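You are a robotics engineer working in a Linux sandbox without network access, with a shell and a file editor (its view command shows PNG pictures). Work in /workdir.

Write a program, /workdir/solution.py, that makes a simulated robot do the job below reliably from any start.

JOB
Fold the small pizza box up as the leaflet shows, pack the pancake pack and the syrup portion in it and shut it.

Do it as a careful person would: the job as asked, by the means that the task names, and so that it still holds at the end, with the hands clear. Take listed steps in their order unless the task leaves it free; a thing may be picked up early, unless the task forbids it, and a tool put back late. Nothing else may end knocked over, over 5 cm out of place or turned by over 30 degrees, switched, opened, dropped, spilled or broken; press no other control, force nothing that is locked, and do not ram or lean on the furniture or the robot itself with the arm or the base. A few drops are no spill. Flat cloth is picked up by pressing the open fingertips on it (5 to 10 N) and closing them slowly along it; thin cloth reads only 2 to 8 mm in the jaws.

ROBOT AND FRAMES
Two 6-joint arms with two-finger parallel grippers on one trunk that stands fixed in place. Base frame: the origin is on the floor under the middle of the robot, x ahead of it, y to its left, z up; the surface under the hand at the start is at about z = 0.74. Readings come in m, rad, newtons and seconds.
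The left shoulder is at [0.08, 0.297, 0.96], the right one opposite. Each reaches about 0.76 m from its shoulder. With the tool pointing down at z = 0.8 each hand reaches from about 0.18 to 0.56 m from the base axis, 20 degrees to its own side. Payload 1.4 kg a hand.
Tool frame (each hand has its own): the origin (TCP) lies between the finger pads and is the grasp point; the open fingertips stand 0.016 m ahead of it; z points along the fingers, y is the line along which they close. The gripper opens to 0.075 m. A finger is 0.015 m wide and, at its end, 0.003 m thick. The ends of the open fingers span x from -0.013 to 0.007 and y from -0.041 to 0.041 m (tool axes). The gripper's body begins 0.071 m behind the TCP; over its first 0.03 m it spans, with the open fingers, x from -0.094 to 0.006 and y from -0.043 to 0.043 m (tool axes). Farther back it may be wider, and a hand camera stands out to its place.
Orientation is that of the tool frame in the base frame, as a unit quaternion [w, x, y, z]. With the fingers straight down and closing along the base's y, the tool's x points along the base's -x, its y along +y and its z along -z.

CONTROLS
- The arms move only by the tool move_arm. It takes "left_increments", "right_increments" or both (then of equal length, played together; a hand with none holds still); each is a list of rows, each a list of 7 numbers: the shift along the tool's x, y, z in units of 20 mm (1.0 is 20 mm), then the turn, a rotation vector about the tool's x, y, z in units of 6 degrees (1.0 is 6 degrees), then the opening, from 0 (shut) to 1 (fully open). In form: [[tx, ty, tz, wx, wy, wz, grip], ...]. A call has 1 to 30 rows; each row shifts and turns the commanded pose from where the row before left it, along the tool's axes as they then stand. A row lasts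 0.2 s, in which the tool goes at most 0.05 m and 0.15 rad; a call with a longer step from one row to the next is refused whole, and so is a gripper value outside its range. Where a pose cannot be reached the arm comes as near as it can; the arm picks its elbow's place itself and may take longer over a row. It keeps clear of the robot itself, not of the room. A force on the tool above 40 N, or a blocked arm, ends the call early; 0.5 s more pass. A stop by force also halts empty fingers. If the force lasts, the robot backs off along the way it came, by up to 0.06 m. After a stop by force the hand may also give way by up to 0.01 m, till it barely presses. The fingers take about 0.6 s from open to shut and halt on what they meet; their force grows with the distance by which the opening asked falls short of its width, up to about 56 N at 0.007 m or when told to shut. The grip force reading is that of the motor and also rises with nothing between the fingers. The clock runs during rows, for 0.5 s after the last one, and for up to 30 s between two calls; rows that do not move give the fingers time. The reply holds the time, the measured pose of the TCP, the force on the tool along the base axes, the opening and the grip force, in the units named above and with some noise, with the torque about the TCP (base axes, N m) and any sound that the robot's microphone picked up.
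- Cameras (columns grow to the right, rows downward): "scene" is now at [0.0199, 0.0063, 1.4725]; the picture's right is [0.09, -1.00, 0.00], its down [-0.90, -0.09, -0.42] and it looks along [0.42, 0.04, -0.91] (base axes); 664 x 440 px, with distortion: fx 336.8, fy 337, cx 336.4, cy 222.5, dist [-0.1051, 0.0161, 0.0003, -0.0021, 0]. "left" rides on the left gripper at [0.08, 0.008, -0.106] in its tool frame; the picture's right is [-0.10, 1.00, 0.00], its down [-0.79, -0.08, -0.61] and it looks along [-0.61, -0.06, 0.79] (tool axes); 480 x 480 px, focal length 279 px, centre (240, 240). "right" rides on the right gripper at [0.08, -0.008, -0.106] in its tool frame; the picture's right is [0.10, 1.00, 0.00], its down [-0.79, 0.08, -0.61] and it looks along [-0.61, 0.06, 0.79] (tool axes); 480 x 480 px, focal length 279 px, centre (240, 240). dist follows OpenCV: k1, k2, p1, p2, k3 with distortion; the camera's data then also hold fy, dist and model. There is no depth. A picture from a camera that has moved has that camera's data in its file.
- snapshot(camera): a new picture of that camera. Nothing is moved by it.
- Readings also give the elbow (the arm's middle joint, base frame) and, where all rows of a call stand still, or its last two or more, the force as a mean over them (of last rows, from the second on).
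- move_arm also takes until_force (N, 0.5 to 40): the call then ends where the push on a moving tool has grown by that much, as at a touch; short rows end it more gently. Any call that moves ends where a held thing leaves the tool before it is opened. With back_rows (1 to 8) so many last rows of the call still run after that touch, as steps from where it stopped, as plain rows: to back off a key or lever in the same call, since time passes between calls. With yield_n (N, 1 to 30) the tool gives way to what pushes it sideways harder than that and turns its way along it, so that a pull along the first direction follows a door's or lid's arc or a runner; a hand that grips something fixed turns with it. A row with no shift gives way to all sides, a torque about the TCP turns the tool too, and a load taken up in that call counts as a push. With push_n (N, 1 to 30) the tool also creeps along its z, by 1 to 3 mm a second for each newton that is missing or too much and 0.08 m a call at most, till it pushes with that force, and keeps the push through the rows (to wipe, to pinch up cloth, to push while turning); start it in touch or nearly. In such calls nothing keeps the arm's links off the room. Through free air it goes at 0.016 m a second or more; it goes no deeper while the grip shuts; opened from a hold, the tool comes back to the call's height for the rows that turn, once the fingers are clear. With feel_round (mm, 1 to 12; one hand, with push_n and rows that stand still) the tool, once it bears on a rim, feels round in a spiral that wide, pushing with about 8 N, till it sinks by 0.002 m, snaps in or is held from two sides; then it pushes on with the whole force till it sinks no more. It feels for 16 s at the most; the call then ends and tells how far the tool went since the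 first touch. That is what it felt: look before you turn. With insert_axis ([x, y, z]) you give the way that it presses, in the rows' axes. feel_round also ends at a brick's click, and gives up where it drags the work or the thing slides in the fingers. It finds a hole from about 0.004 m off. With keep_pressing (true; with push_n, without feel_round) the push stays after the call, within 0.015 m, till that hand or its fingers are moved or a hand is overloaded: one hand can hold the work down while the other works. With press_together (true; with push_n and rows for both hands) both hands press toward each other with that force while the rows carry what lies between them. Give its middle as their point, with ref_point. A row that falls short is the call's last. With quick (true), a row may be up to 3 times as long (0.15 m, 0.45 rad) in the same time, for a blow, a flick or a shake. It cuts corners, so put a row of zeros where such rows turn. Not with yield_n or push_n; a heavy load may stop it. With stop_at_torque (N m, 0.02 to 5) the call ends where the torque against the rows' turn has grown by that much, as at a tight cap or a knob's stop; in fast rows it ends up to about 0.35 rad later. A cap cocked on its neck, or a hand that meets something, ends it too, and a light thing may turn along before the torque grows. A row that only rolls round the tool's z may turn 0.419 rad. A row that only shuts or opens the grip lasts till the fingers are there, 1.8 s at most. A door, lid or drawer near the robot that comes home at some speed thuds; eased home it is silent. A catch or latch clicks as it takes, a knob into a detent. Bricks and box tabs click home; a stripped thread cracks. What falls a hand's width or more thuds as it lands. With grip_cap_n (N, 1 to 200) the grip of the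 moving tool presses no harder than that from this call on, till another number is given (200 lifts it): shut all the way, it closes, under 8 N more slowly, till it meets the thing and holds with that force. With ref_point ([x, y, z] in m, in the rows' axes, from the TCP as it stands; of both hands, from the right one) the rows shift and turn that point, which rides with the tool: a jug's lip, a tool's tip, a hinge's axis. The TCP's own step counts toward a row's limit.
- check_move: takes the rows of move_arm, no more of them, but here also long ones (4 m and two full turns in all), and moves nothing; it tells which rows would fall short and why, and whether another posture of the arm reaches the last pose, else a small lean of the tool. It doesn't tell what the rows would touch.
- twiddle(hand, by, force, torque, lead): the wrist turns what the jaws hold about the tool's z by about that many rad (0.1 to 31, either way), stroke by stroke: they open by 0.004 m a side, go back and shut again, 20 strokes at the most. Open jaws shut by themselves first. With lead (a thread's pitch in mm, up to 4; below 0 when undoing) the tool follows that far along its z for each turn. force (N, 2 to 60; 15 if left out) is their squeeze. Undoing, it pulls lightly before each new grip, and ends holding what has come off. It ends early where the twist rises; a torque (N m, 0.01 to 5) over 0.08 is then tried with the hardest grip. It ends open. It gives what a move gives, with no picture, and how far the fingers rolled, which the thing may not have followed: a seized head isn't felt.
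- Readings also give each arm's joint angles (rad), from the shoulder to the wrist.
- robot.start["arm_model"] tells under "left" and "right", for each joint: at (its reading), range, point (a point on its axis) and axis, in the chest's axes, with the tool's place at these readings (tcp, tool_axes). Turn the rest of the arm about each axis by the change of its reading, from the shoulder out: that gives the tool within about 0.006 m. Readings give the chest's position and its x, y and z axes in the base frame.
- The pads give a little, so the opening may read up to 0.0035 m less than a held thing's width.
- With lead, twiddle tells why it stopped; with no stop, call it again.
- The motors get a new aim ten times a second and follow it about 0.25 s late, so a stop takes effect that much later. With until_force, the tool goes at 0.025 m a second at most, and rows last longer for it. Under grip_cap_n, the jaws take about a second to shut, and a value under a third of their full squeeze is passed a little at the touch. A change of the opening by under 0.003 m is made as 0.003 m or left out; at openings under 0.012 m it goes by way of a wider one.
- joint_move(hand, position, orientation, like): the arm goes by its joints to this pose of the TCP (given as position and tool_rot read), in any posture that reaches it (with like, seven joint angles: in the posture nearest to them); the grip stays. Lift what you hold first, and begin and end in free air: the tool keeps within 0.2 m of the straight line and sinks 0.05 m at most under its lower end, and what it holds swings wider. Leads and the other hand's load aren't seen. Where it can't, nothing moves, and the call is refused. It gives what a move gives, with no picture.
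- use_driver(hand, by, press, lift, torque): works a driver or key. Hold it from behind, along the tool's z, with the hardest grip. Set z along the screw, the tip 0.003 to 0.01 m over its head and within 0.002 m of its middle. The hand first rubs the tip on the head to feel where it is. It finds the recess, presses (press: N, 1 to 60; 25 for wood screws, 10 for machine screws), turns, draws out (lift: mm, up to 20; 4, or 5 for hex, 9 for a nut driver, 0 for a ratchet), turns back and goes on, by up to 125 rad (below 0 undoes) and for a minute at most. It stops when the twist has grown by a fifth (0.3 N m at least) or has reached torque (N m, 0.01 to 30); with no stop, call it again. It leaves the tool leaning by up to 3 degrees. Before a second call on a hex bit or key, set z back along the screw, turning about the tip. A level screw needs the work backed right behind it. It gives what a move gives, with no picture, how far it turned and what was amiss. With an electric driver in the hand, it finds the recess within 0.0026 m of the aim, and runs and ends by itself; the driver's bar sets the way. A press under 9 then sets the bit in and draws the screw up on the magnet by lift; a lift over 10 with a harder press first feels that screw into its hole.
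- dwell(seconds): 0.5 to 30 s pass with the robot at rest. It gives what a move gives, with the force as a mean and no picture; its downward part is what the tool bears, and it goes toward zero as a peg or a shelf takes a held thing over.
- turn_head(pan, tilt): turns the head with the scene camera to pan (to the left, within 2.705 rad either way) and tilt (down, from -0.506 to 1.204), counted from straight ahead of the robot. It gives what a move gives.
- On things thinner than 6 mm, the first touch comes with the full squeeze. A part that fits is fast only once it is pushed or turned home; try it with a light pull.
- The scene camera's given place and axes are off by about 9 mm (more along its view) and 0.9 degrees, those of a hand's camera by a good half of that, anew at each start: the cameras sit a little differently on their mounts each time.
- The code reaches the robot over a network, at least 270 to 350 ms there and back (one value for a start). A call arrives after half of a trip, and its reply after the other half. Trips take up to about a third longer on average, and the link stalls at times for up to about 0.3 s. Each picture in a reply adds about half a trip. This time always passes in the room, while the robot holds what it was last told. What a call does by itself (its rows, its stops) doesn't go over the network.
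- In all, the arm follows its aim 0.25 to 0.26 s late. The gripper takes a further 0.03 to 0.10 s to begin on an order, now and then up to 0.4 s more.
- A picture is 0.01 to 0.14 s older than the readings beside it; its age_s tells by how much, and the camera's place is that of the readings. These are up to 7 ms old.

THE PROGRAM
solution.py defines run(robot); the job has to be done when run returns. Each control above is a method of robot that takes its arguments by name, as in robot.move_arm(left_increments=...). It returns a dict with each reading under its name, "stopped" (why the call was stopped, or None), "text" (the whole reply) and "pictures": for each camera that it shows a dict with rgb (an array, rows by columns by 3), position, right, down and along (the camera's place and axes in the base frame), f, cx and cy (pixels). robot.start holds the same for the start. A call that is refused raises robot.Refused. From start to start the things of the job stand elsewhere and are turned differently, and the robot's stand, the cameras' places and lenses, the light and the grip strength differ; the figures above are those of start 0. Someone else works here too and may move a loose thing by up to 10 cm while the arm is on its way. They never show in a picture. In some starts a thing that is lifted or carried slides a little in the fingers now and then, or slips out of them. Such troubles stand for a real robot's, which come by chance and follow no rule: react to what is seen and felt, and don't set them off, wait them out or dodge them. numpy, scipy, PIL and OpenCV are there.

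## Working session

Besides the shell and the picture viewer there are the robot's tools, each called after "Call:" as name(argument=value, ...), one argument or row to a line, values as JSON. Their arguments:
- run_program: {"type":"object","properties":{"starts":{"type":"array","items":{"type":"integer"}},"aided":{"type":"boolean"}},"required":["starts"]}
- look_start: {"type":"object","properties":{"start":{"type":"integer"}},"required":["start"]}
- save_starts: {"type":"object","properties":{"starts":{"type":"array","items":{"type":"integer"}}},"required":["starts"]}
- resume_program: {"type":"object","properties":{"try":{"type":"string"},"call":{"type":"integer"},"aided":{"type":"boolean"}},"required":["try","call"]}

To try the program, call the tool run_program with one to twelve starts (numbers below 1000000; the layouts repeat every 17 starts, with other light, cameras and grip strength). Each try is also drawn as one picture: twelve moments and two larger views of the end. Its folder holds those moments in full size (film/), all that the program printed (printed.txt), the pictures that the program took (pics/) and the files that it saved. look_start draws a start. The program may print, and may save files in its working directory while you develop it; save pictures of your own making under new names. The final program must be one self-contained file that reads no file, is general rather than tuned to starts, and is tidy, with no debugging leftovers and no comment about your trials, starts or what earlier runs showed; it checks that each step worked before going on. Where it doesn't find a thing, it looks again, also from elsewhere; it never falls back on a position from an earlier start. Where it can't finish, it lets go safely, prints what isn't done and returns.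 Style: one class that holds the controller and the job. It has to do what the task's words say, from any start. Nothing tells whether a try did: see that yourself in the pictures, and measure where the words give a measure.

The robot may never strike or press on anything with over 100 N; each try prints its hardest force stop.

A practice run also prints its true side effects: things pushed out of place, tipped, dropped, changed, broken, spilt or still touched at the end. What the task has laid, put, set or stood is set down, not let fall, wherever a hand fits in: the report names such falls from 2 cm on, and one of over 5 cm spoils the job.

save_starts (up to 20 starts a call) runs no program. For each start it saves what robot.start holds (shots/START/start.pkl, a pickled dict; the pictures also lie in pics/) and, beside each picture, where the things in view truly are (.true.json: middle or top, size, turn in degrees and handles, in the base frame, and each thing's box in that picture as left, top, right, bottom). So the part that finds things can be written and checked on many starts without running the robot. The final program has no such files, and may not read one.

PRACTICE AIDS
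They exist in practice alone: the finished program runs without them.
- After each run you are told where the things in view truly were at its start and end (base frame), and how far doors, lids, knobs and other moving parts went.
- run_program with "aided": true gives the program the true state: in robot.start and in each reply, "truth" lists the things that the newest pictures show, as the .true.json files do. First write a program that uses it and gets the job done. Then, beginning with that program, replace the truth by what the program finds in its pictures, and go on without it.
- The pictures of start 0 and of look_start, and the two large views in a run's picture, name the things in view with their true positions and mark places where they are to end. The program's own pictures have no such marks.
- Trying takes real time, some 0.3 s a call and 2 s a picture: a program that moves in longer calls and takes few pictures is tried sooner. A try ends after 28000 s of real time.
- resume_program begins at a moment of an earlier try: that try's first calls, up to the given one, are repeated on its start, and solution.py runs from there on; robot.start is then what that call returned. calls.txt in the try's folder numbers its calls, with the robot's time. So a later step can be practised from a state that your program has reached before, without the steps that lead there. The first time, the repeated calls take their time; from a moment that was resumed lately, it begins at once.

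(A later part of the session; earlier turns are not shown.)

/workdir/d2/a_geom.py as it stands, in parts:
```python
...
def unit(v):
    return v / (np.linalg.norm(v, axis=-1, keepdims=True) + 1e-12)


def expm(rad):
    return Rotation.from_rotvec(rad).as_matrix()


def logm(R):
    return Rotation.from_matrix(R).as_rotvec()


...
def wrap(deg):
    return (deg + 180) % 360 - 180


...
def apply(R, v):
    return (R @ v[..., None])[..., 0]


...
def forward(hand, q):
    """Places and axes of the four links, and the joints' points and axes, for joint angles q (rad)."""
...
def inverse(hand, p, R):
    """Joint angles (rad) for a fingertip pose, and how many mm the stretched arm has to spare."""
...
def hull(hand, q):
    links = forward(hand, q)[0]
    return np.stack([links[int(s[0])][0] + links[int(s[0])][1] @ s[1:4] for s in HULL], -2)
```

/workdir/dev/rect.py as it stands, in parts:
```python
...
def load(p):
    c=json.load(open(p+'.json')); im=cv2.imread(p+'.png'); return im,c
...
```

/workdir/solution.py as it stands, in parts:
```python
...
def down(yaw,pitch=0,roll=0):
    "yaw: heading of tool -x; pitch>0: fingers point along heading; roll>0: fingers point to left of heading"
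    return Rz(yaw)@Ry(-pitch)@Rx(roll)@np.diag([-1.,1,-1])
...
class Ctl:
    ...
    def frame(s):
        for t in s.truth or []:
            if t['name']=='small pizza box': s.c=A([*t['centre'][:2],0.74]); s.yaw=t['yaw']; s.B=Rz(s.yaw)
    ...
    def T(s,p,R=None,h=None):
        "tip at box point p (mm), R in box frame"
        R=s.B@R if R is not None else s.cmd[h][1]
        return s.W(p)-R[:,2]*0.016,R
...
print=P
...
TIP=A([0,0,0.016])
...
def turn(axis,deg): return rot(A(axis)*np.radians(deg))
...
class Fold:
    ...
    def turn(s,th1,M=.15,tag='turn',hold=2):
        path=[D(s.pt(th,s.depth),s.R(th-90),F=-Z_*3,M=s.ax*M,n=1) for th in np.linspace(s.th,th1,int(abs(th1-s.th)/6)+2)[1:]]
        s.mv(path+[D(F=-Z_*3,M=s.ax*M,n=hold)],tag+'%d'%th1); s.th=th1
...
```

View /workdir/tmp/a.png

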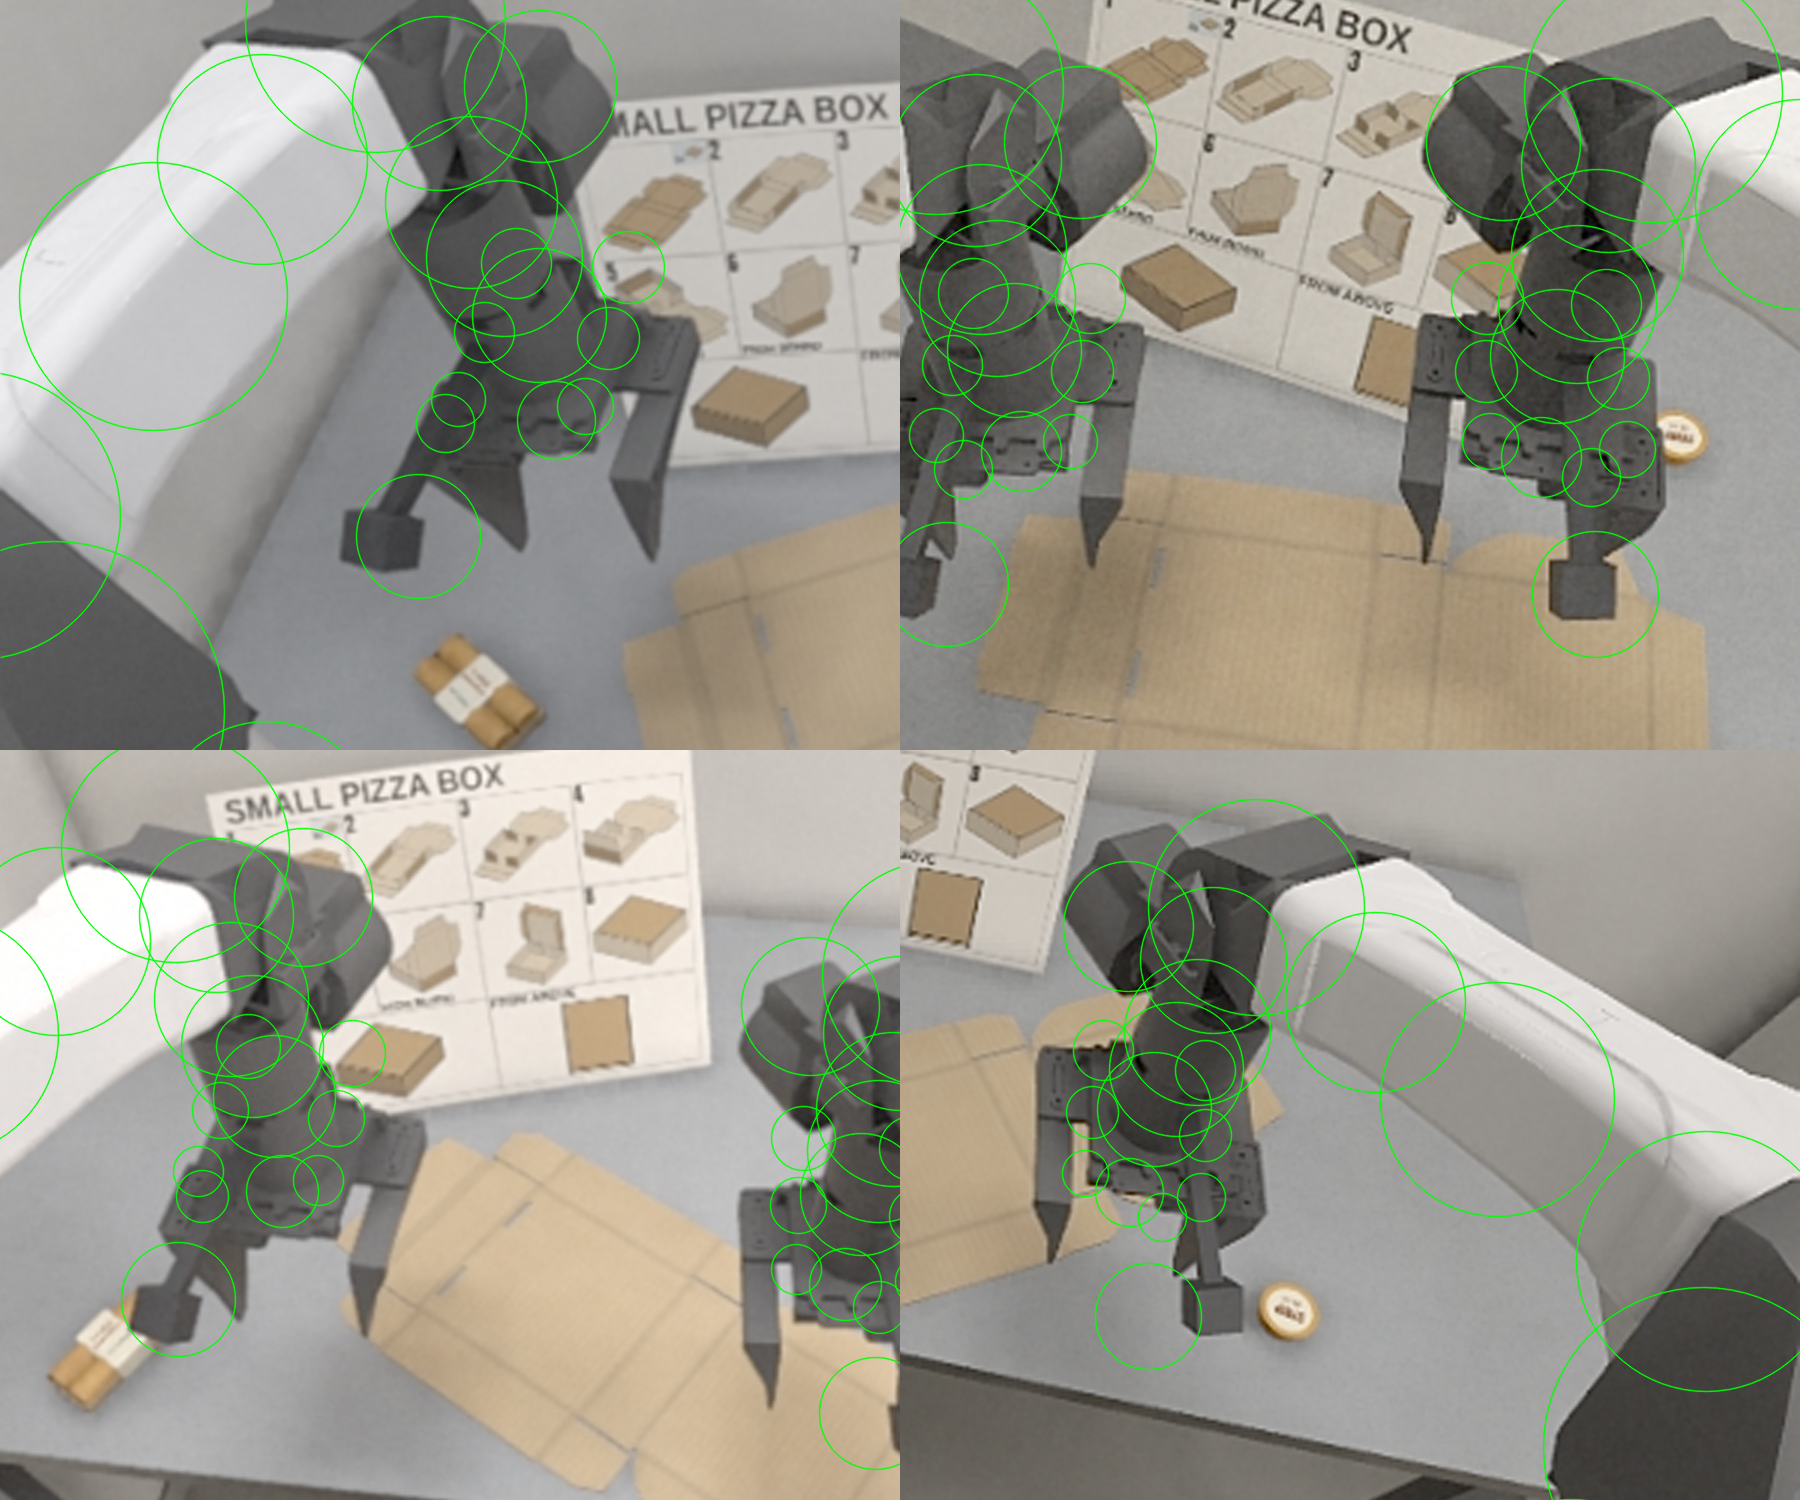

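```bash
cd /workdir; cat > d2/b_path.py <<'E'

def step(p=None, R=None, **more):
    """A waypoint: the point `at` of the tool goes to p (or by `by`), bearing on the work with F and M."""
    return {k: v for k, v in dict(more, p=p, R=R).items() if v is not None}


def sample(start, steps, frame):
    """Rows (fingertip place, axes, wrench, opening) in the room for waypoints given in a frame."""
    origin, axes = frame
    p, R, wrench, width = start
    rows = []
    for s in steps:
        at = np.asarray(s.get("at", (0, 0, 0)), float)
        R1 = axes @ s["R"] if "R" in s else R
        a = p + R @ at
        b = origin + axes @ s["p"] if "p" in s else a + axes @ s.get("by", 0 * X)
        force = axes @ s.get("F", 0 * X)
        wrench1 = np.r_[force, np.cross(R1 @ at, force) + axes @ s.get("M", 0 * X)]
        width, spin = s.get("width", width), logm(R.T @ R1)
        n = s.get("rows") or int(np.ceil(max(1, np.linalg.norm(b - a) / s.get("speed", 40), np.linalg.norm(spin) / 0.12,
                                             np.linalg.norm(force - wrench[:3]) / 4)))
        share = np.arange(1, n + 1)[:, None] / n
        for u, Q in zip(share, R @ expm(share * spin)):
            rows.append((a + (b - a) * u - Q @ at, Q, wrench + (wrench1 - wrench) * u, width))
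        p, R, wrench, width = rows[-1]
    return rows


def hinge(out, angle):
    """Direction along a panel that has risen by angle from pointing `out`, and its upper face's normal."""
    c, s = np.cos(np.radians(angle)), np.sin(np.radians(angle))
    return out * c + Z * s, Z * c - out * s


ROOM = (0 * X, np.eye(3))
HANDS = ("left", "right")
OPEN = 75.0


class Unfinished(Exception):
    pass

E
cat > d2/d_ctl.py <<'E'

class PizzaBoxJob:
    def __init__(self, robot):
        self.robot, self.reply = robot, robot.start
        self.slip = {h: np.zeros(6) for h in HANDS}  # true less read joint angles
        self.stand = {h: ROOM for h in HANDS}  # where each arm truly stands
        self.leaflet = None
        self.box, self.angle = ROOM, {}
        self.command, self.aim = {}, {}
        for hand in HANDS:
            self.adopt(hand)

    # ---- Moving the arms

    def read(self, hand):
        w, *xyz = self.reply[hand + "_tool_rot"]
        R = Rotation.from_quat([*xyz, w]).as_matrix()
        return 1000 * vec(*self.reply[hand + "_position"]) + R @ TIP, R

    def width(self, hand):
        return 1000 * self.reply[hand + "_grip_width"]

    def pose(self, hand):
        """Where the fingertips truly are."""
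        p, R = forward(hand, inverse(hand, *self.read(hand))[0] + self.slip[hand])[0][3]
        t, Q = self.stand[hand]
        return t + Q @ p, Q @ R

    def adopt(self, hand):
        width = self.aim[hand][3] if hand in self.aim else min(OPEN, self.width(hand))
        self.command[hand] = self.read(hand)
        self.aim[hand] = (*self.pose(hand), np.zeros(6), width)

    def joints(self, hand, p, R):
        t, Q = self.stand[hand]
        return inverse(hand, (p - t) @ Q, Q.T @ R)

    def margin(self, rows, parts=False):
        """The least room, in mm, that these rows leave to the limits of the arms and to what stands around."""
        room, balls, radius = {}, {}, HULL[:, 4]
        n = max(map(len, rows.values()))
        for hand in HANDS:
            mine = rows.get(hand, [self.aim[hand]])
            q, spare = self.joints(hand, np.array([r[0] for r in mine]), np.array([r[1] for r in mine]))
            b = hull(hand, q)
            balls[hand] = b[np.minimum(np.arange(n), len(b) - 1)]
            if hand not in rows:
                continue
            q = q - self.slip[hand]
            room[hand, "reach"] = 3 * spare.min()
            room[hand, "joints"] = 150 * np.minimum(q - LIMITS[0], LIMITS[1] - q).min()
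            room[hand, "table"] = (b[..., 2] - TABLE - radius)[:, :-1].min()
            room[hand, "plate"] = (np.hypot(np.maximum(b[..., 0] - 156, 0), np.maximum(b[..., 2] - 865, 0)) - radius)[:, 3:].min()
            if self.leaflet:
                origin, axes, size = self.leaflet
                room[hand, "leaflet"] = (np.linalg.norm(np.maximum(np.abs((b - origin) @ axes) - size, 0), axis=-1) - radius).min()
        gaps = np.linalg.norm(balls["left"][:, :, None] - balls["right"][:, None], axis=-1)
        room["arms"] = (gaps - radius - radius[:, None]).min()
        return room if parts else min(room.values())

    def rehearse(self, paths):
        """The margin of paths in the box's frame, each from its own first waypoint."""
        rows = {}
        for hand, path in paths.items():
            first = sample(self.aim[hand], [dict(path[0], rows=1)], self.box)
            rows[hand] = first + sample(first[0], path[1:], self.box)
        return self.margin(rows)

    def choose(self, make, *options, enough=25):
        """The first of the options whose paths leave enough room, else the one that leaves most."""
        best = None
        for option in itertools.product(*options):
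            room = self.rehearse(make(*option))
            if best is None or room > best[0]:
                best = room, option
            if room >= enough:
                break
        self.note("choose", best)
        return best[1]

    def move(self, frame=None, cap=200, tag="", **paths):
        """Follows waypoints; the soft joints are wound up so that they give the forces asked for."""
        return self.play({h: sample(self.aim[h], path, frame or self.box) for h, path in paths.items()}, cap, tag)

    def play(self, rows, cap=200, tag=""):
        self.audit(rows)
        n, goals = max(map(len, rows.values())), {}
        for hand, mine in rows.items():
            p, R, wrench, width = map(np.array, zip(*mine + mine[-1:] * (n - len(mine))))
            q = self.joints(hand, p, R)[0]
            (*_, (tip, _)), points, axes = forward(hand, q)
            torque = apply(np.cross(axes, tip[:, None] - points), wrench[:, :3]) + apply(axes, wrench[:, 3:])
            q = np.clip(q - self.slip[hand] + torque / STIFFNESS, *LIMITS)
            goals[hand] = list(zip(*forward(hand, q)[0][3], width))
            self.aim[hand] = mine[-1]
        table = {hand: [] for hand in rows}
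        for i in range(n):
            legs = {}
            for hand in rows:
                (p0, R0), (p1, R1, _) = self.command[hand], goals[hand][i]
                legs[hand] = p1 - R1 @ TIP - p0 + R0 @ TIP, logm(R0.T @ R1)
            k = 1 + int(max(max(np.linalg.norm(d) / 48, np.linalg.norm(w) / 0.145) for d, w in legs.values()))
            for hand, (d, w) in legs.items():
                for j in range(k):
                    shift = (self.command[hand][1] @ expm(w * j / k)).T @ d / k
                    table[hand].append([*map(float, np.r_[shift / 20, np.degrees(w) / k / 6, goals[hand][i][2] / OPEN])])
                self.command[hand] = goals[hand][i][:2]
        for i in range(0, len(table[hand]), 30):
            self.reply = self.robot.move_arm(grip_cap_n=cap, **{h + "_increments": t[i:i + 30] for h, t in table.items()})
            halted = self.reply["stopped"] or any("out of reach" in key for key in self.reply)
            if halted:
                break
        self.show(rows, tag, halted)
        if halted:
            for hand in rows:
                self.adopt(hand)
                self.unsure.add(hand)
        return not halted

    unsure = set()

    def reseat(self, hand):
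        """After a stop the command's whereabouts are lost; a move by the joints in free air sets it anew."""
        p, R = self.read(hand)
        p = p + 10 * Z
        *xyz, w = Rotation.from_matrix(R).as_quat()
        self.reply = self.robot.joint_move(hand=hand, position=((p - R @ TIP) / 1000).tolist(), orientation=[w, *xyz],
                                           like=self.reply[hand + "_joint angles"])
        self.adopt(hand)
        self.command[hand] = p, R
        self.unsure.discard(hand)

    def travel(self, frame=None, height=100, **goals):
        """Goes through free air to a waypoint: up to the height, across by the joints, and down."""
        rows = {}
        for hand, goal in goals.items():
            if hand in self.unsure:
                self.move(ROOM, **{hand: [step(by=Z * max(10, TABLE + height - self.aim[hand][0][2]))]})
                self.reseat(hand)
            start = self.aim[hand]
            end = sample(start, [dict(goal, rows=1)], frame or self.box)[0]
            rise = [step(by=Z * max(0, TABLE + height - start[0][2]))]
            up = sample(start, rise, ROOM)
            over = end[0] + Z * max(0, TABLE + height - end[0][2])
            q0, q1 = self.joints(hand, *up[-1][:2])[0], self.joints(hand, over, end[1])[0]
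            n = 1 + int(max(np.abs(q1 - q0).max() / 0.11, np.linalg.norm(over - up[-1][0]) / 40))
            t, Q = self.stand[hand]
            across = [(t + Q @ p, Q @ R, np.zeros(6), end[3]) for p, R in zip(*forward(hand, np.linspace(q0, q1, n + 1)[1:])[0][3])]
            across = [(p + Z * max(0, TABLE + height - p[2]), *rest) for p, *rest in across]
            rows[hand] = up + across + sample(across[-1], [step(end[0], end[1], speed=25)], ROOM)
        return self.play(rows, tag="travel")

    def perform(self, paths, height=100, **how):
        self.travel(height=height, **{hand: path[0] for hand, path in paths.items()})
        return self.move(**{hand: path[1:] for hand, path in paths.items()}, **how)

    def park(self, *hands, height=120):
        side = {"left": 1, "right": -1}
        self.travel(ROOM, height, **{h: step(vec(270, 420 * side[h], 960), down(30 * side[h], 5)) for h in hands})
E
cat > d2/y_dev.py <<'E'

import pickle
np.set_printoptions(precision=0,suppress=True,linewidth=200)
SHORT={'right side':'RS','left side':'LS','right front ear':'RF','left front ear':'LF','right back ear':'RB','left back ear':'LB','front wall':'FW','wall top':'WT','inner wall':'IW','back wall':'BW','lid':'LID','right lid wing':'RW','left lid wing':'LW','lid flap':'FL'}
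def out(*a): open('out.txt','a').write(' '.join(map(str,a)).replace('. ',' ').replace('.]',']').replace('np.float64','').replace('np.int64','')+'\n')
def I(v): return '['+' '.join(str(int(round(x))) for x in v)+']'
CAL15={'left':([1.7,0.4,0.6,0.7,-2.2,-0.7],[1.5,-.3,-.2],[.1,-.1,-.7]),'right':([1.9,-1.1,1.6,-6.1,-0.7,3.0],[-8.9,-6.6,.1],[0,-.1,-1.8])}
class Dev(PizzaBoxJob):
    def __init__(s,robot):
        s.logs=[]; s.T={}; s.things={}; s.ncall=0
        class Rb:
            start=robot.start; Refused=robot.Refused
            def __getattr__(_,k):
                def f(**a):
                    r=getattr(robot,k)(**a); s.ncall+=1; s.absorb(r); return r
                return f
        s.absorb(robot.start)
        PizzaBoxJob.__init__(s,Rb())
    def cal15(s):
        for h,(o,t,w) in CAL15.items():
            Q=expm(np.radians(w)); b0=vec(300,0,740); s.slip[h]=np.radians(o); s.stand[h]=(b0-Q@b0+t,Q); s.adopt(h)
    def absorb(s,r):
        for t in r.get('truth') or []:
            n=t['name'].replace('small pizza box ',''); s.things[n]=t
            if n in SHORT: s.T[SHORT[n]]=t['now']
    def truebox(s):
        t=s.things['small pizza box']; return vec(t['centre'][0]*1000,t['centre'][1]*1000,TABLE),turn(Z,t['yaw'])
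    def see(s,snap=True):
        if snap: s.snap('scene')
        s.box=s.truebox(); s.angle=dict(s.T)
    def snap(s,*cams):
        for c in cams:
            r=s.robot.snapshot(camera=c); s.logs.append(dict(cam=c,pic=r['pictures'][c],r={k:v for k,v in s.reply.items() if k!='pictures'},T=dict(s.T),things=dict(s.things)))
    def state(s):
        t=s.things.get('small pizza box')
        if not t: return ''
        return 'box%s y%.0f%s '%(I(s.truebox()[0][:2]),t['yaw'],' t%s z%s'%(t['tilt'],t['centre'][2]) if t['tilt'] else '')+' '.join('%s%.0f'%(k,v) for k,v in s.T.items() if abs(v)>1.9)
    def note(s,*a): out('  #',*a)
    def audit(s,rows):
        m=s.margin(rows,True); bad={('%s %s'%(k[0][0],k[1]) if k!='arms' else k):int(v) for k,v in m.items() if v<10}
        if bad: out('  tight',bad)
    def show(s,rows,tag,halted):
        r=s.reply; s.logs.append(dict(tag=tag,cmd=dict(s.command),aim=dict(s.aim),r={k:v for k,v in r.items() if k!='pictures'}))
        if tag in('','travel') and not halted: return
        o='%s[%d]'%(tag,s.ncall); c,B=s.box
        for h in rows:
            p,R=s.pose(h); o+=' %s%s e%s F%s'%(h[0],I((p-c)@B),I((p-s.aim[h][0])@B),I(-vec(*r[h+'_ft_force'])@B))
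            if s.width(h)>.5: o+=' w%.0f/%.0f'%(s.width(h),r[h+'_finger_force'])
            e=np.degrees(logm(R@s.aim[h][1].T))@B
            if abs(e).max()>2.5: o+=' r'+I(e)
        ex=[(k[:25],str(r[k])[:70]) for k in r if k not in s.robot.start and not any(w in k for w in('allow','mean','so far'))]
        out(o,'|',s.state(),ex or '')
    def save(s): pickle.dump(s.logs,open('log.pkl','wb'))
def run(robot):
    j=Dev(robot)
    try: experiment(j)
    finally: j.save()
E
cat > d2/b.sh <<'E'
#!/bin/bash
cd /workdir; cat d2/[a-y]_*.py d2/$1.py > solution.py; python3 -c "import ast;ast.parse(open('solution.py').read())"
E
cat > d2/o.sh <<'E'
#!/bin/bash
d=$(ls -d /workdir/runs/* | tail -1); [ -n "$1" ] && d=$(ls -d /workdir/runs/${1}* | tail -1); echo $d; cut -c1-${2:-220} $d/out.txt
E
chmod +x d2/*.sh
cat > d2/f_fold.py <<'E'

    # ---- Shifting the flat blank

    def upright(self, hand, p, swing=0):
        """Tool axes, in the box's frame, that reach the point p of that frame in comfort."""
        origin, axes = self.box
        v = origin + axes @ p - FOOT[hand]
        return axes.T @ down(np.degrees(np.arctan2(v[1], v[0])) + swing, np.clip((np.hypot(*v[:2]) - 300) * 0.1 + 10, 0, 32))

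    def carry(self, centre, yaw):
        """Both shut fingertips stand on the table in opposite notches of the blank and take it along."""
        origin, axes = self.box
        spin = wrap(yaw - np.degrees(np.arctan2(axes[1, 0], axes[0, 0])))
        shift = (vec(*centre, TABLE) - origin) @ axes

        def paths(side, swing_a, swing_b):
            notch = {self.front: vec(85 * side, -149, 0), self.back: vec(-100 * side, 149, 0)}
            aside = {self.front: vec(16 * side, -14, 0), self.back: vec(-24 * side, 12, 0)}
            squeeze = 4 * unit(notch[self.back] - notch[self.front])
            made = {}
            for hand, sign, swing in ((self.front, 1, swing_a), (self.back, -1, swing_b)):
                p, start = notch[hand], notch[hand] + aside[hand]
                force = sign * squeeze - 5 * Z
                path = [step(start + 30 * Z, self.upright(hand, p, swing), width=0), step(start + 12 * Z), step(start, speed=5),
                        step(F=-5 * Z), step(p, F=force, rows=5), step(F=force, rows=2)]
                for u in np.linspace(0, 1, 11)[1:]:
                    Q, last = turn(Z, spin * u), p
                    p = shift * u + Q @ notch[hand]
                    path.append(step(p, self.upright(hand, p, swing), F=Q @ force + 2 * unit(p - last), rows=2))
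                made[hand] = path + [step(F=Q @ force, rows=2), step(by=0.7 * Q @ aside[hand], F=-4 * Z, rows=3), step(),
                                     step(by=12 * Z, speed=6), step(by=40 * Z)]
            return made

        self.perform(paths(*self.choose(paths, (1, -1), (0, -40, 40), (0, -40, 40))), tag="carry")

    front, back = "left", "right"

    # ---- Folding a panel about a crease that lies on the table

    def prise(self, hand, crease, out, length, R0, start, end):
        """One finger pins the card inside the crease, the other nips the panel's edge and the hand rolls it up."""
        axis, inner = np.cross(out, Z), -np.sign(R0[:, 1] @ out) * Y / 2
        inset, press = 14, 20
        pin, force = crease - inset * out + 3 * Z, -4 * out - press * Z
        above = max(0, length * np.sin(np.radians(start)) - 3)

        def nip(angle):
            edge = inset * out + length * hinge(out, angle)[0] - 3 * Z
            span = np.linalg.norm(edge)
            return np.degrees(np.arctan2(edge[2], edge @ out) - np.arcsin(above / span)), np.sqrt(span ** 2 - above ** 2)

        flat = turn(axis, -2) @ R0
        plant = [step(pin + 40 * Z, flat, width=OPEN, at=inner * OPEN), step(pin + 10 * Z, at=inner * OPEN, speed=15),
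                 step(pin, at=inner * OPEN, speed=5), step(F=-6 * Z, at=inner * 60), step(F=-press * Z, at=inner * 55)]
        shut = [step(pin, F=force, at=inner * nip(start)[1], width=0, rows=6)]
        roll = []
        for angle in np.arange(end, start + 2, -5)[::-1]:
            tilt, span = nip(angle)
            roll.append(step(pin, turn(axis, tilt) @ R0, F=force, M=axis * min(150, 10 * (angle - start)), at=inner * span, rows=2))
        leave = [step(pin, F=-0.6 * press * Z, at=inner * OPEN, width=OPEN, rows=3), step(pin, flat, F=-5 * Z, at=inner * OPEN),
                 step(), step(by=14 * Z, speed=10)]
        return plant, shut + roll, leave

    def clamp(self, crease, out, length, R0, start, tilt):
        """The outer finger goes down beside the raised edge; the jaws shut and rise till they hold the panel's faces."""
        axis, outer = np.cross(out, Z), np.sign(R0[:, 1] @ out) * Y / 2
        along = -hinge(out, 90 - tilt)[0]
        edge = lambda angle: crease + 1.5 * Z + length * hinge(out, angle)[0] - 1.5 * hinge(out, angle)[1]
        depth = min(22, (edge(start)[2] - 2) / -along[2])
        span = lambda angle: (3 + depth * np.cos(np.radians(angle + tilt))) / np.sin(np.radians(angle + tilt))
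        wide, tip = min(OPEN, span(start) + 22), edge(start) + depth * along
        path = [step(tip + 12 * out + 45 * Z, turn(axis, -tilt) @ R0, width=wide, at=outer * wide),
                step(tip + 12 * out + 8 * Z, at=outer * wide, speed=15), step(tip + 11 * out, at=outer * wide, speed=5),
                step(tip, at=outer * span(start), width=span(start), rows=4)]
        for angle in np.linspace(start, 90 - tilt, 12)[1:]:
            path.append(step(edge(angle) + depth * along, at=outer * span(angle), width=span(angle) * (span(angle) > 12),
                             F=-3 * Z, M=axis * min(150, 7 * (angle - start)), rows=1))
        return path + [step(F=-3 * Z, M=axis * 150, width=0, rows=4)], length - depth

    def swing(self, crease, out, radius, R0, start, end, moment=150):
        """Turns a panel that is held by its faces about its crease."""
        axis = np.cross(out, Z)
        return [step(crease + 1.5 * Z + radius * hinge(out, a)[0], turn(axis, a - 90) @ R0, F=-3 * Z, M=axis * moment, rows=1)
                for a in np.linspace(start, end, int(abs(end - start) / 6) + 2)[1:]]
E
cat > d2/e1.py <<'E'
def experiment(j):
    j.cal15(); j.see()
    j.carry((400,70),148); j.park('left'); j.see(); out(j.state())
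    for sg,name in ((1,'RS'),(-1,'LS')):
        h='right'; u=X*sg
        def whole(y,lean):
            o=vec(sg*81.5,y,0); R0=down(-90,lean)
            return {h:sum(j.prise(h,o,u,51,R0,10,56),[])+j.clamp(o,u,51,R0,22,20)[0]+j.swing(o,u,31,R0,70,152)}
        y,lean=j.choose(whole,(0,40,-40),(20,28,12)); o=vec(sg*81.5,y,0); R0=down(-90,lean)
        for k in range(4):
            a=max(0,j.angle[name])
            if a>19: break
            plant,roll,leave=j.prise(h,o,u,51,R0,a,min(62,2*a+36))
            j.perform({h:plant},height=40 if k else 100); j.move(cap=14,tag='roll',**{h:roll}); j.move(tag='free',**{h:leave}); j.see(False)
        path,r=j.clamp(o,u,51,R0,j.angle[name],20)
        j.perform({h:path},height=40,tag='clamp')
        top=150 if sg>0 else 130
        j.move(tag='turn',**{h:j.swing(o,u,r,R0,70,top)})
        if sg<0:
            for k in range(3): j.reply=j.robot.dwell(seconds=10); j.show({h:0},'dwell',0)
        j.move(tag='back',**{h:j.swing(o,u,r,R0,top,100,0)})
        j.move(tag='open',**{h:[step(width=50,rows=3),step(by=60*Z)]})
        for k in range(2): j.reply=j.robot.dwell(seconds=15); j.show({h:0},'dwell',0)
        j.see()
E
d2/b.sh e1
```

```text
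(no output)
```

Call:
run_program(
  starts=[15],
  aided=true,
)

```text
start 15: the program ran to its end; ended at 213 s after 45 calls; force stops 0; side effects: none; picture: runs/024_start15/film.png
truly, at the start (base frame, m): small pizza box middle [0.366, 0.077, 0.741], turned -177.0 degrees; pancake pack middle [0.451, 0.386, 0.751], turned 76.0 degrees; small pizza box inside top [0.366, 0.075, 0.743], turned -177.0 degrees; syrup portion middle [0.339, -0.407, 0.749], turned 131.0 degrees; small pizza box lid flap middle [0.384, -0.244, 0.741], turned to 0.0 degrees (shut 90.0, open 0.0); small pizza box right lid wing middle [0.282, -0.151, 0.741], turned to 0.0 degrees (shut 90.0, open 0.0); small pizza box inner wall middle [0.356, 0.246, 0.741], turned to -0.0 degrees (shut 90.0, open 0.0); small pizza box wall top middle [0.358, 0.218, 0.741], turned to -0.0 degrees (shut 90.0, open 0.0); small pizza box lid middle [0.378, -0.142, 0.741], turned to 0.0 degrees (shut 90.0, open 0.0); small pizza box right front ear middle [0.252, 0.183, 0.741], turned to -0.0 degrees (shut 90.0, open 0.0); small pizza box front wall middle [0.359, 0.189, 0.741], turned to -0.0 degrees (shut 90.0, open 0.0); small pizza box left lid wing middle [0.475, -0.14, 0.741], turned to 0.0 degrees (shut 90.0, open 0.0)
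truly, at the end (base frame, m): small pizza box middle [0.348, 0.097, 0.741], turned 162.0 degrees; pancake pack middle [0.451, 0.386, 0.751], turned 76.0 degrees; small pizza box inside top [0.348, 0.096, 0.743], turned 162.0 degrees; small pizza box left back ear middle [0.397, -0.036, 0.766], turned to 0.4 degrees (shut 90.0, open 0.0); small pizza box left side middle [0.431, 0.07, 0.767], turned to 77.0 degrees (shut 90.0, open 0.0); small pizza box back wall middle [0.314, -0.01, 0.742], turned to 0.0 degrees (shut 90.0, open 0.0); small pizza box right back ear middle [0.229, 0.018, 0.766], turned to -0.9 degrees (shut 90.0, open 0.0); small pizza box left front ear middle [0.466, 0.178, 0.766], turned to 0.1 degrees (shut 90.0, open 0.0); small pizza box right side middle [0.264, 0.124, 0.766], turned to 73.8 degrees (shut 90.0, open 0.0); small pizza box left lid wing middle [0.372, -0.144, 0.742], turned to 0.5 degrees (shut 90.0, open 0.0); small pizza box lid middle [0.281, -0.112, 0.742], turned to -0.0 degrees (shut 90.0, open 0.0); small pizza box front wall middle [0.383, 0.204, 0.742], turned to 0.2 degrees (shut 90.0, open 0.0); small pizza box wall top middle [0.391, 0.232, 0.742], turned to -0.1 degrees (shut 90.0, open 0.0); small pizza box right front ear middle [0.298, 0.232, 0.766], turned to -0.9 degrees (shut 90.0, open 0.0); small pizza box right lid wing middle [0.188, -0.085, 0.742], turned to 0.0 degrees (shut 90.0, open 0.0); small pizza box inner wall middle [0.4, 0.259, 0.742], turned to -0.0 degrees (shut 90.0, open 0.0)
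truly, parts that move: small pizza box lid flap turns from 90 (shut) to 0 (open) degrees: 0 at the start, 0 to 0 on the way, 0 at the end; small pizza box right lid wing turns from 90 (shut) to 0 (open) degrees: 0 at the start, 0 to 0 on the way, 0 at the end; small pizza box inner wall turns from 90 (shut) to 0 (open) degrees: -0 at the start, -0 to 0.1 on the way, -0 at the end; small pizza box wall top turns from 90 (shut) to 0 (open) degrees: -0 at the start, -0.1 to -0 on the way, -0.1 at the end; small pizza box lid turns from 90 (shut) to 0 (open) degrees: 0 at the start, -0.2 to 0 on the way, -0 at the end; small pizza box right front ear turns from 90 (shut) to 0 (open) degrees: -0 at the start, -7.3 to 0.2 on the way, -0.9 at the end; small pizza box front wall turns from 90 (shut) to 0 (open) degrees: -0 at the start, -0 to 0.5 on the way, 0.2 at the end; small pizza box left lid wing turns from 90 (shut) to 0 (open) degrees: 0 at the start, 0 to 0.5 on the way, 0.5 at the end
```

```bash
cd /workdir; d2/o.sh
```

```text
/workdir/runs/024_start15
  # choose ((23.754283749792997), (1, -40, 0))
  tight {'l joints': 7}
carry[4] l[-45 -175 51] e[1 1 -1] F[2 -1 2] r[-37 203 51] e[1 -1 -1] F[-2 0 1] | box[356 82] y162  
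box[356 82] y162 
  # choose ((9.39179343456081), (0, 28))
roll[9] r[100 1 16] e[5 1 0] F[-4 0 -19] w48/12 | box[354 82] y162 RS30 
free[10] r[109 2 12] e[4 2 -4] F[-1 -1 1] w75/0 | box[356 80] y162 RS9 
roll[13] r[96 -1 19] e[5 -1 -1] F[-6 -1 -19] w47/10 | box[354 81] y162 RS50 
free[14] r[109 3 11] e[4 3 -5] F[0 0 0] w75/0 | box[355 81] y162 RS21 
  tight {'r plate': 7}
  tight {'r plate': 7}
clamp[16] r[99 -4 33] e[6 -4 0] F[-1 1 -3] w6/18 | box[358 81] y161 RS54 
turn[17] r[51 -4 25] e[-2 -4 7] F[1 4 -5] w3/58 | box[358 85] y163 t1 z0.743 RF-7 RS142 RB-7 
back[18] r[79 -3 40] e[3 -3 5] F[1 0 -5] w2/58 | box[351 85] y163 RS101 
open[19] r[78 0 94] e[2 0 -1] F[0 1 0] w50/0 | box[352 85] y163 RS75 
dwell[20] r[78 0 94] e[2 0 -1] F[0 -1 0] w50/0 | box[352 85] y163 RS75 
dwell[21] r[78 0 94] e[2 0 -1] F[0 1 0] w50/0 | box[352 85] y163 RS75 
  # choose ((8.750557151066033), (40, 28))
roll[25] r[-104 41 23] e[-9 1 5] F[0 0 0] w49/0 | box[353 85] y163 RS74 LS13 [('stopped in row 22 (right ', 'the arm was blocked (hand on something outside); the commanded pose is')]
free[26] r[-100 49 6] e[5 9 -9] F[0 -1 -1] w75/0 | box[348 86] y163 RS74 LS13 
roll[31] r[-104 43 29] e[-14 3 8] F[1 3 -1] w41/0 r[-1 3 -2] | box[350 86] y162 RS74 LS25 [('stopped in row 26 (right ', 'the arm was blocked (hand on something outside); the commanded pose is')]
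free[32] r[-102 46 6] e[3 6 -10] F[0 0 0] w75/0 | box[347 88] y162 RS74 LS21 
clamp[36] r[-94 39 35] e[-1 -1 2] F[1 -1 -6] w2/58 | box[345 90] y163 RS74 LS68 
turn[37] r[-58 35 31] e[2 -5 3] F[0 0 -4] w2/58 | box[349 99] y162 RS74 LS129 
dwell[38] r[-59 36 31] e[1 -4 3] F[0 0 -3] w2/58 | box[349 99] y162 RS74 LS130 
dwell[39] r[-59 36 31] e[1 -4 3] F[0 0 -3] w2/58 | box[349 99] y162 RS74 LS130 
dwell[40] r[-59 36 31] e[1 -4 3] F[-1 0 -3] w2/58 | box[349 99] y162 RS74 LS130 
back[41] r[-76 36 37] e[0 -4 2] F[-1 -1 -2] w2/58 | box[349 97] y162 RS74 LS100 
open[42] r[-75 40 93] e[1 0 -2] F[-1 1 0] w50/0 | box[348 97] y162 RS74 LS77 
dwell[43] r[-75 40 93] e[1 0 -1] F[0 0 0] w50/0 | box[348 97] y162 RS74 LS77 
dwell[44] r[-75 40 93] e[1 0 -1] F[-1 1 0] w50/0 | box[348 97] y162 RS74 LS77 
```

```bash
cd /workdir; cat > d2/e2.py <<'E'
def experiment(j):
    j.cal15(); j.see()
    def perform(paths,tag=''):
        j.travel(**{h:p[0] for h,p in paths.items()})
        for a,b in ((1,4),(4,6),(6,8),(8,10),(10,12),(12,14),(14,17)):
            j.move(tag='c',**{h:p[a:b] for h,p in paths.items()})
            if a in(4,10): j.snap('left','right')
        j.move(tag='c',**{h:p[17:] for h,p in paths.items()})
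    j.perform=perform
    j.carry((400,70),148)
E
d2/b.sh e2; cat dev/mont.py
```

```text
import sys,glob,cv2,numpy as np,os
# mont.py run [cam filter] [start:end] [cols] [scale]
d=sorted(glob.glob('/workdir/runs/%s*'%sys.argv[1]))[-1]
cams=sys.argv[2].split(',') if len(sys.argv)>2 else ['left','right','scene']
fs=[f for f in sorted(glob.glob(d+'/pics/*.png')) if any(c in os.path.basename(f) for c in cams) and not os.path.basename(f).startswith('000')]
if len(sys.argv)>3: fs=eval('fs[%s]'%sys.argv[3])
cols=int(sys.argv[4]) if len(sys.argv)>4 else 4; S=int(sys.argv[5]) if len(sys.argv)>5 else 480
ims=[]
for f in fs:
    im=cv2.imread(f)
    if im.shape[1]!=480: im=im[60:360,170:470]
    else: im=im[::-1,::-1]
    im=cv2.resize(im,(S,S),interpolation=cv2.INTER_CUBIC if S>im.shape[0] else cv2.INTER_AREA); im=(255*(im/255.)**0.75).astype(np.uint8)
    cv2.putText(im,os.path.basename(f)[:-4],(4,16),0,0.55,(0,255,255),1); ims.append(im)
while len(ims)%cols: ims.append(ims[0]*0)
cv2.imwrite('/workdir/tmp/a.png',np.vstack([np.hstack(ims[i:i+cols]) for i in range(0,len(ims),cols)]))
```

Call:
run_program(
  starts=[15],
  aided=true,
)

```text
start 15: the program ran to its end; ended at 23 s after 14 calls; force stops 0; side effects: none; picture: runs/025_start15/film.png
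truly, at the start (base frame, m): small pizza box middle [0.366, 0.077, 0.741], turned -177.0 degrees; pancake pack middle [0.451, 0.386, 0.751], turned 76.0 degrees; small pizza box inside top [0.366, 0.075, 0.743], turned -177.0 degrees; syrup portion middle [0.339, -0.407, 0.749], turned 131.0 degrees; small pizza box lid flap middle [0.384, -0.244, 0.741], turned to 0.0 degrees (shut 90.0, open 0.0); small pizza box right lid wing middle [0.282, -0.151, 0.741], turned to 0.0 degrees (shut 90.0, open 0.0); small pizza box inner wall middle [0.356, 0.246, 0.741], turned to -0.0 degrees (shut 90.0, open 0.0); small pizza box wall top middle [0.358, 0.218, 0.741], turned to -0.0 degrees (shut 90.0, open 0.0); small pizza box lid middle [0.378, -0.142, 0.741], turned to 0.0 degrees (shut 90.0, open 0.0); small pizza box right front ear middle [0.252, 0.183, 0.741], turned to -0.0 degrees (shut 90.0, open 0.0); small pizza box front wall middle [0.359, 0.189, 0.741], turned to -0.0 degrees (shut 90.0, open 0.0); small pizza box left lid wing middle [0.475, -0.14, 0.741], turned to 0.0 degrees (shut 90.0, open 0.0)
truly, at the end (base frame, m): small pizza box middle [0.37, 0.087, 0.742], turned 157.0 degrees; pancake pack middle [0.451, 0.386, 0.751], turned 76.0 degrees; small pizza box inside top [0.37, 0.085, 0.743], turned 157.0 degrees; syrup portion middle [0.339, -0.407, 0.749], turned 131.0 degrees; small pizza box inner wall middle [0.436, 0.244, 0.742], turned to 0.0 degrees (shut 90.0, open 0.0); small pizza box left lid wing middle [0.374, -0.156, 0.742], turned to -0.0 degrees (shut 90.0, open 0.0); small pizza box wall top middle [0.425, 0.217, 0.742], turned to -0.0 degrees (shut 90.0, open 0.0); small pizza box front wall middle [0.413, 0.191, 0.742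], turned to 0.0 degrees (shut 90.0, open 0.0); small pizza box left back ear middle [0.426, -0.057, 0.742], turned to 0.0 degrees (shut 90.0, open 0.0); small pizza box right front ear middle [0.315, 0.232, 0.742], turned to 0.1 degrees (shut 90.0, open 0.0); small pizza box lid middle [0.286, -0.115, 0.742], turned to -0.0 degrees (shut 90.0, open 0.0); small pizza box back wall middle [0.327, -0.017, 0.742], turned to 0.0 degrees (shut 90.0, open 0.0); small pizza box left front ear middle [0.512, 0.15, 0.742], turned to 0.0 degrees (shut 90.0, open 0.0); small pizza box lid flap middle [0.246, -0.21, 0.742], turned to 0.0 degrees (shut 90.0, open 0.0); small pizza box right side middle [0.271, 0.128, 0.742], turned to 0.1 degrees (shut 90.0, open 0.0); small pizza box left side middle [0.469, 0.046, 0.742], turned to 0.1 degrees (shut 90.0, open 0.0)
truly, parts that move: small pizza box lid flap turns from 90 (shut) to 0 (open) degrees: 0 at the start, 0 to 0 on the way, 0 at the end; small pizza box right lid wing turns from 90 (shut) to 0 (open) degrees: 0 at the start, 0 to 0 on the way, 0 at the end; small pizza box inner wall turns from 90 (shut) to 0 (open) degrees: -0 at the start, -0 to 0.1 on the way, 0 at the end; small pizza box wall top turns from 90 (shut) to 0 (open) degrees: -0 at the start, -0.1 to -0 on the way, -0 at the end; small pizza box lid turns from 90 (shut) to 0 (open) degrees: 0 at the start, 0 to 0 on the way, -0 at the end; small pizza box right front ear turns from 90 (shut) to 0 (open) degrees: -0 at the start, -0 to 0.1 on the way, 0.1 at the end; small pizza box front wall turns from 90 (shut) to 0 (open) degrees: -0 at the start, -0 to 0.1 on the way, 0 at the end; small pizza box left lid wing turns from 90 (shut) to 0 (open) degrees: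 0 at the start, 0 to 0 on the way, -0 at the end
```

```bash
cd /workdir; d2/o.sh; cat > d2/m.py <<'E'
import sys,glob,cv2,numpy as np
# montage of a run's pictures: m.py run [pattern] [cols] [height]
d=sorted(glob.glob(f'/workdir/runs/{sys.argv[1]}*'))[-1]; pats=(sys.argv[2] if len(sys.argv)>2 else '').split(',')
fs=[f for f in sorted(glob.glob(d+'/pics/*.png')) if any(p in f.split('/')[-1] for p in pats)]; cols=int(sys.argv[3]) if len(sys.argv)>3 else 4; H=int(sys.argv[4]) if len(sys.argv)>4 else 360
ims=[]
for f in fs:
    im=cv2.imread(f)
    if im.shape[1]>500: im=im[20:400,140:520]
    im=cv2.resize(im,(H,H),interpolation=cv2.INTER_CUBIC if H>im.shape[0] else cv2.INTER_AREA); cv2.putText(im,f.split('/')[-1][:-4],(4,14),0,.5,(0,255,255),1); ims.append(im)
ims+=[0*ims[0]]*(-len(ims)%cols)
cv2.imwrite('/workdir/tmp/a.png',np.vstack([np.hstack(ims[i:i+cols]) for i in range(0,len(ims),cols)]))
E
python3 d2/m.py 025 left,right 4 360
```

```text
/workdir/runs/025_start15
  # choose ((23.754283749792997), (1, -40, 0))
  tight {'l joints': 7}
c[3] l[103 -163 -2] e[2 0 -2] F[0 0 0] r[-123 161 3] e[1 0 3] F[2 0 -7] | box[366 77] y-177  
c[4] l[74 -138 -2] e[-11 11 -2] F[0 1 -1] r[3 2 0] r[-110 148 3] e[-10 -1 3] F[3 -3 -5] | box[374 71] y-178  
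c[7] l[52 -147 -2] e[-8 10 -2] F[-4 2 0] r[-92 154 2] e[-4 -8 2] F[4 -2 -4] | box[383 72] y177  
c[8] l[9 -142 2] e[-24 19 2] F[-2 1 -2] r[4 5 -1] r[-76 159 2] e[-2 -13 2] F[3 0 -5] | box[385 75] y170  
c[9] l[-16 -143 1] e[-22 21 1] F[-1 0 0] r[4 4 -1] r[-62 161 2] e[-2 -19 2] F[2 0 -3] r[-3 1 2] | box[381 76] y167  
c[12] l[-38 -144 2] e[-16 20 2] F[-1 0 0] r[5 3 -1] r[-48 164 2] e[-2 -22 2] F[2 0 -3] r[-4 1 1] | box[377 75] y164  
c[13] l[-52 -141 1] e[-2 21 1] F[1 0 -4] r[4 1 -1] r[-36 165 2] e[-6 -23 2] F[1 -1 -3] r[-4 2 1] | box[376 75] y159  
c[14] l[-47 -175 50] e[-2 1 -2] F[1 -1 1] r[-38 204 51] e[1 -1 -1] F[-2 0 0] | box[370 87] y157  
```

View /workdir/tmp/a.png

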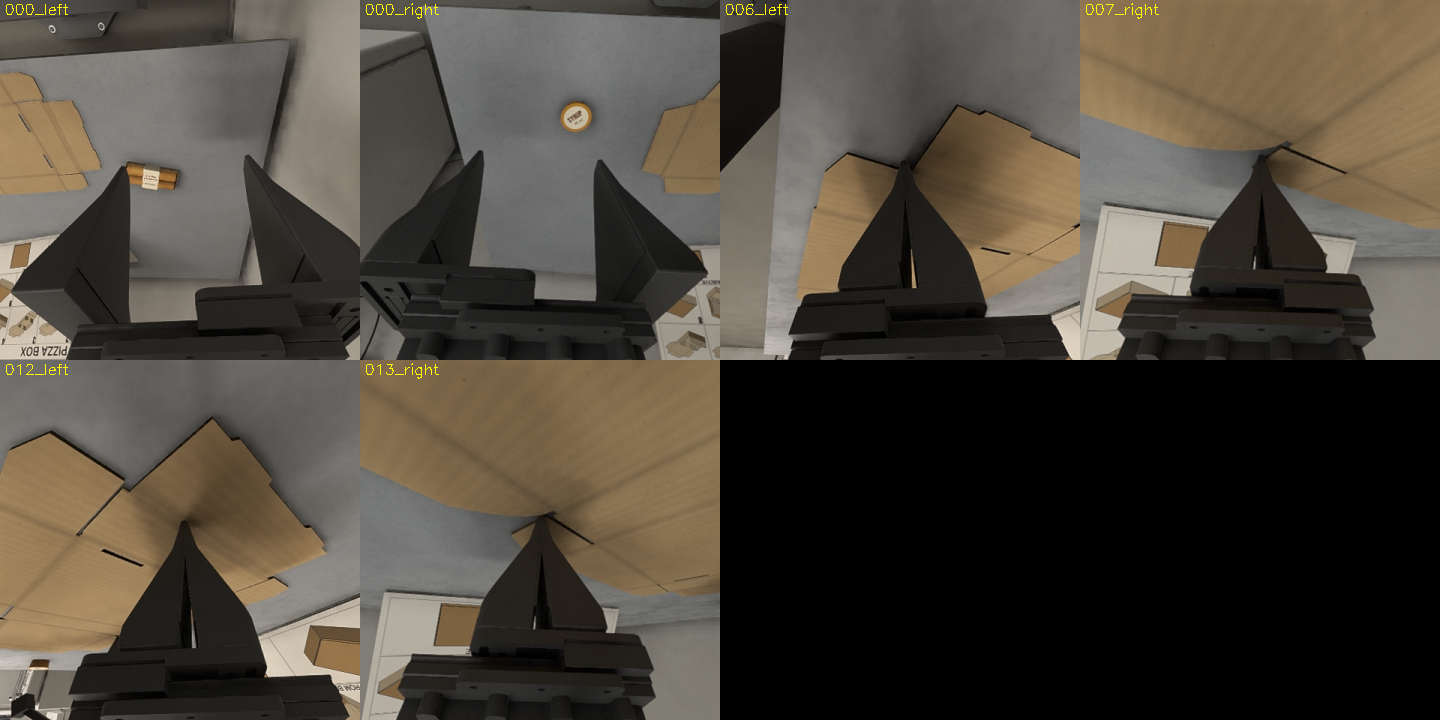

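```bash
cd /workdir; cat > d2/blk.py <<'E'
import pickle,sys
src=open('solution.py').read().split('def experiment')[0]; exec(src)
class R0: start=pickle.load(open('shots/15/start.pkl','rb')); Refused=Exception
j=Dev(R0); j.cal15()
def ff(h,rows):
    p,R,w,_=map(np.array,zip(*rows)); q=j.joints(h,p,R)[0]; (*_,(tip,_)),pts,ax=forward(h,q)
    tq=apply(np.cross(ax,tip[:,None]-pts),w[:,:3])+apply(ax,w[:,3:]); dq=tq/STIFFNESS
    p0,R0=forward(h,q)[0][3]; p1,R1=forward(h,q+dq)[0][3]
    return np.linalg.norm(p1-R1@TIP-p0+R0@TIP,axis=1),np.degrees(np.linalg.norm(logm(R1@R0.transpose(0,2,1)),axis=1)),dq
np.set_printoptions(precision=2)
for box,sg,y,lean,a,e in (((356,82,162),1,0,28,0,36),((356,82,162),1,0,28,9,54),((353,85,163),-1,40,28,0,36),((350,86,162),-1,40,28,13,62)):
    j.box=(vec(*box[:2],740),turn(Z,box[2])); pl,roll,_=j.prise('right',vec(sg*81.5,y,0),X*sg,51,down(-90,lean),a,e)
    r0=sample(j.aim['right'],pl,j.box); rows=sample(r0[-1],roll,j.box); d,an,dq=ff('right',rows); print(len(rows),I(d),I(an),dq[-1])
E
python3 d2/blk.py
```

```text
20 [115 115 114 113 113 112 111 110 109 108 107 106 105 103 102 101 100 99 98 97] [20 20 20 20 20 19 19 19 19 19 19 18 18 18 18 17 17 17 17 17] [-0.02  0.11  0.06  0.07 -0.18 -0.02]
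24 [115 115 114 113 113 112 111 109 108 107 106 105 103 102 101 100 99 98 97 97 96 96 96 96] [20 20 20 20 20 19 19 19 19 18 18 18 18 18 17 17 17 17 17 16 16 16 16 16] [-0.02  0.11  0.05  0.02 -0.23 -0.04]
20 [106 108 111 113 116 118 121 123 126 128 131 133 136 138 141 143 146 148 150 151] [17 17 18 18 19 19 20 21 21 22 22 23 23 24 24 25 25 26 26 27] [0.02 0.12 0.08 0.26 0.09 0.02]
26 [106 108 111 113 115 118 121 125 127 129 132 134 136 139 141 143 145 147 149 150 151 152 153 154 154 154] [17 17 18 18 19 19 20 21 22 22 23 23 24 24 25 25 26 26 26 27 27 27 28 28 28 28] [0.02 0.12 0.08 0.28 0.15 0.04]
```

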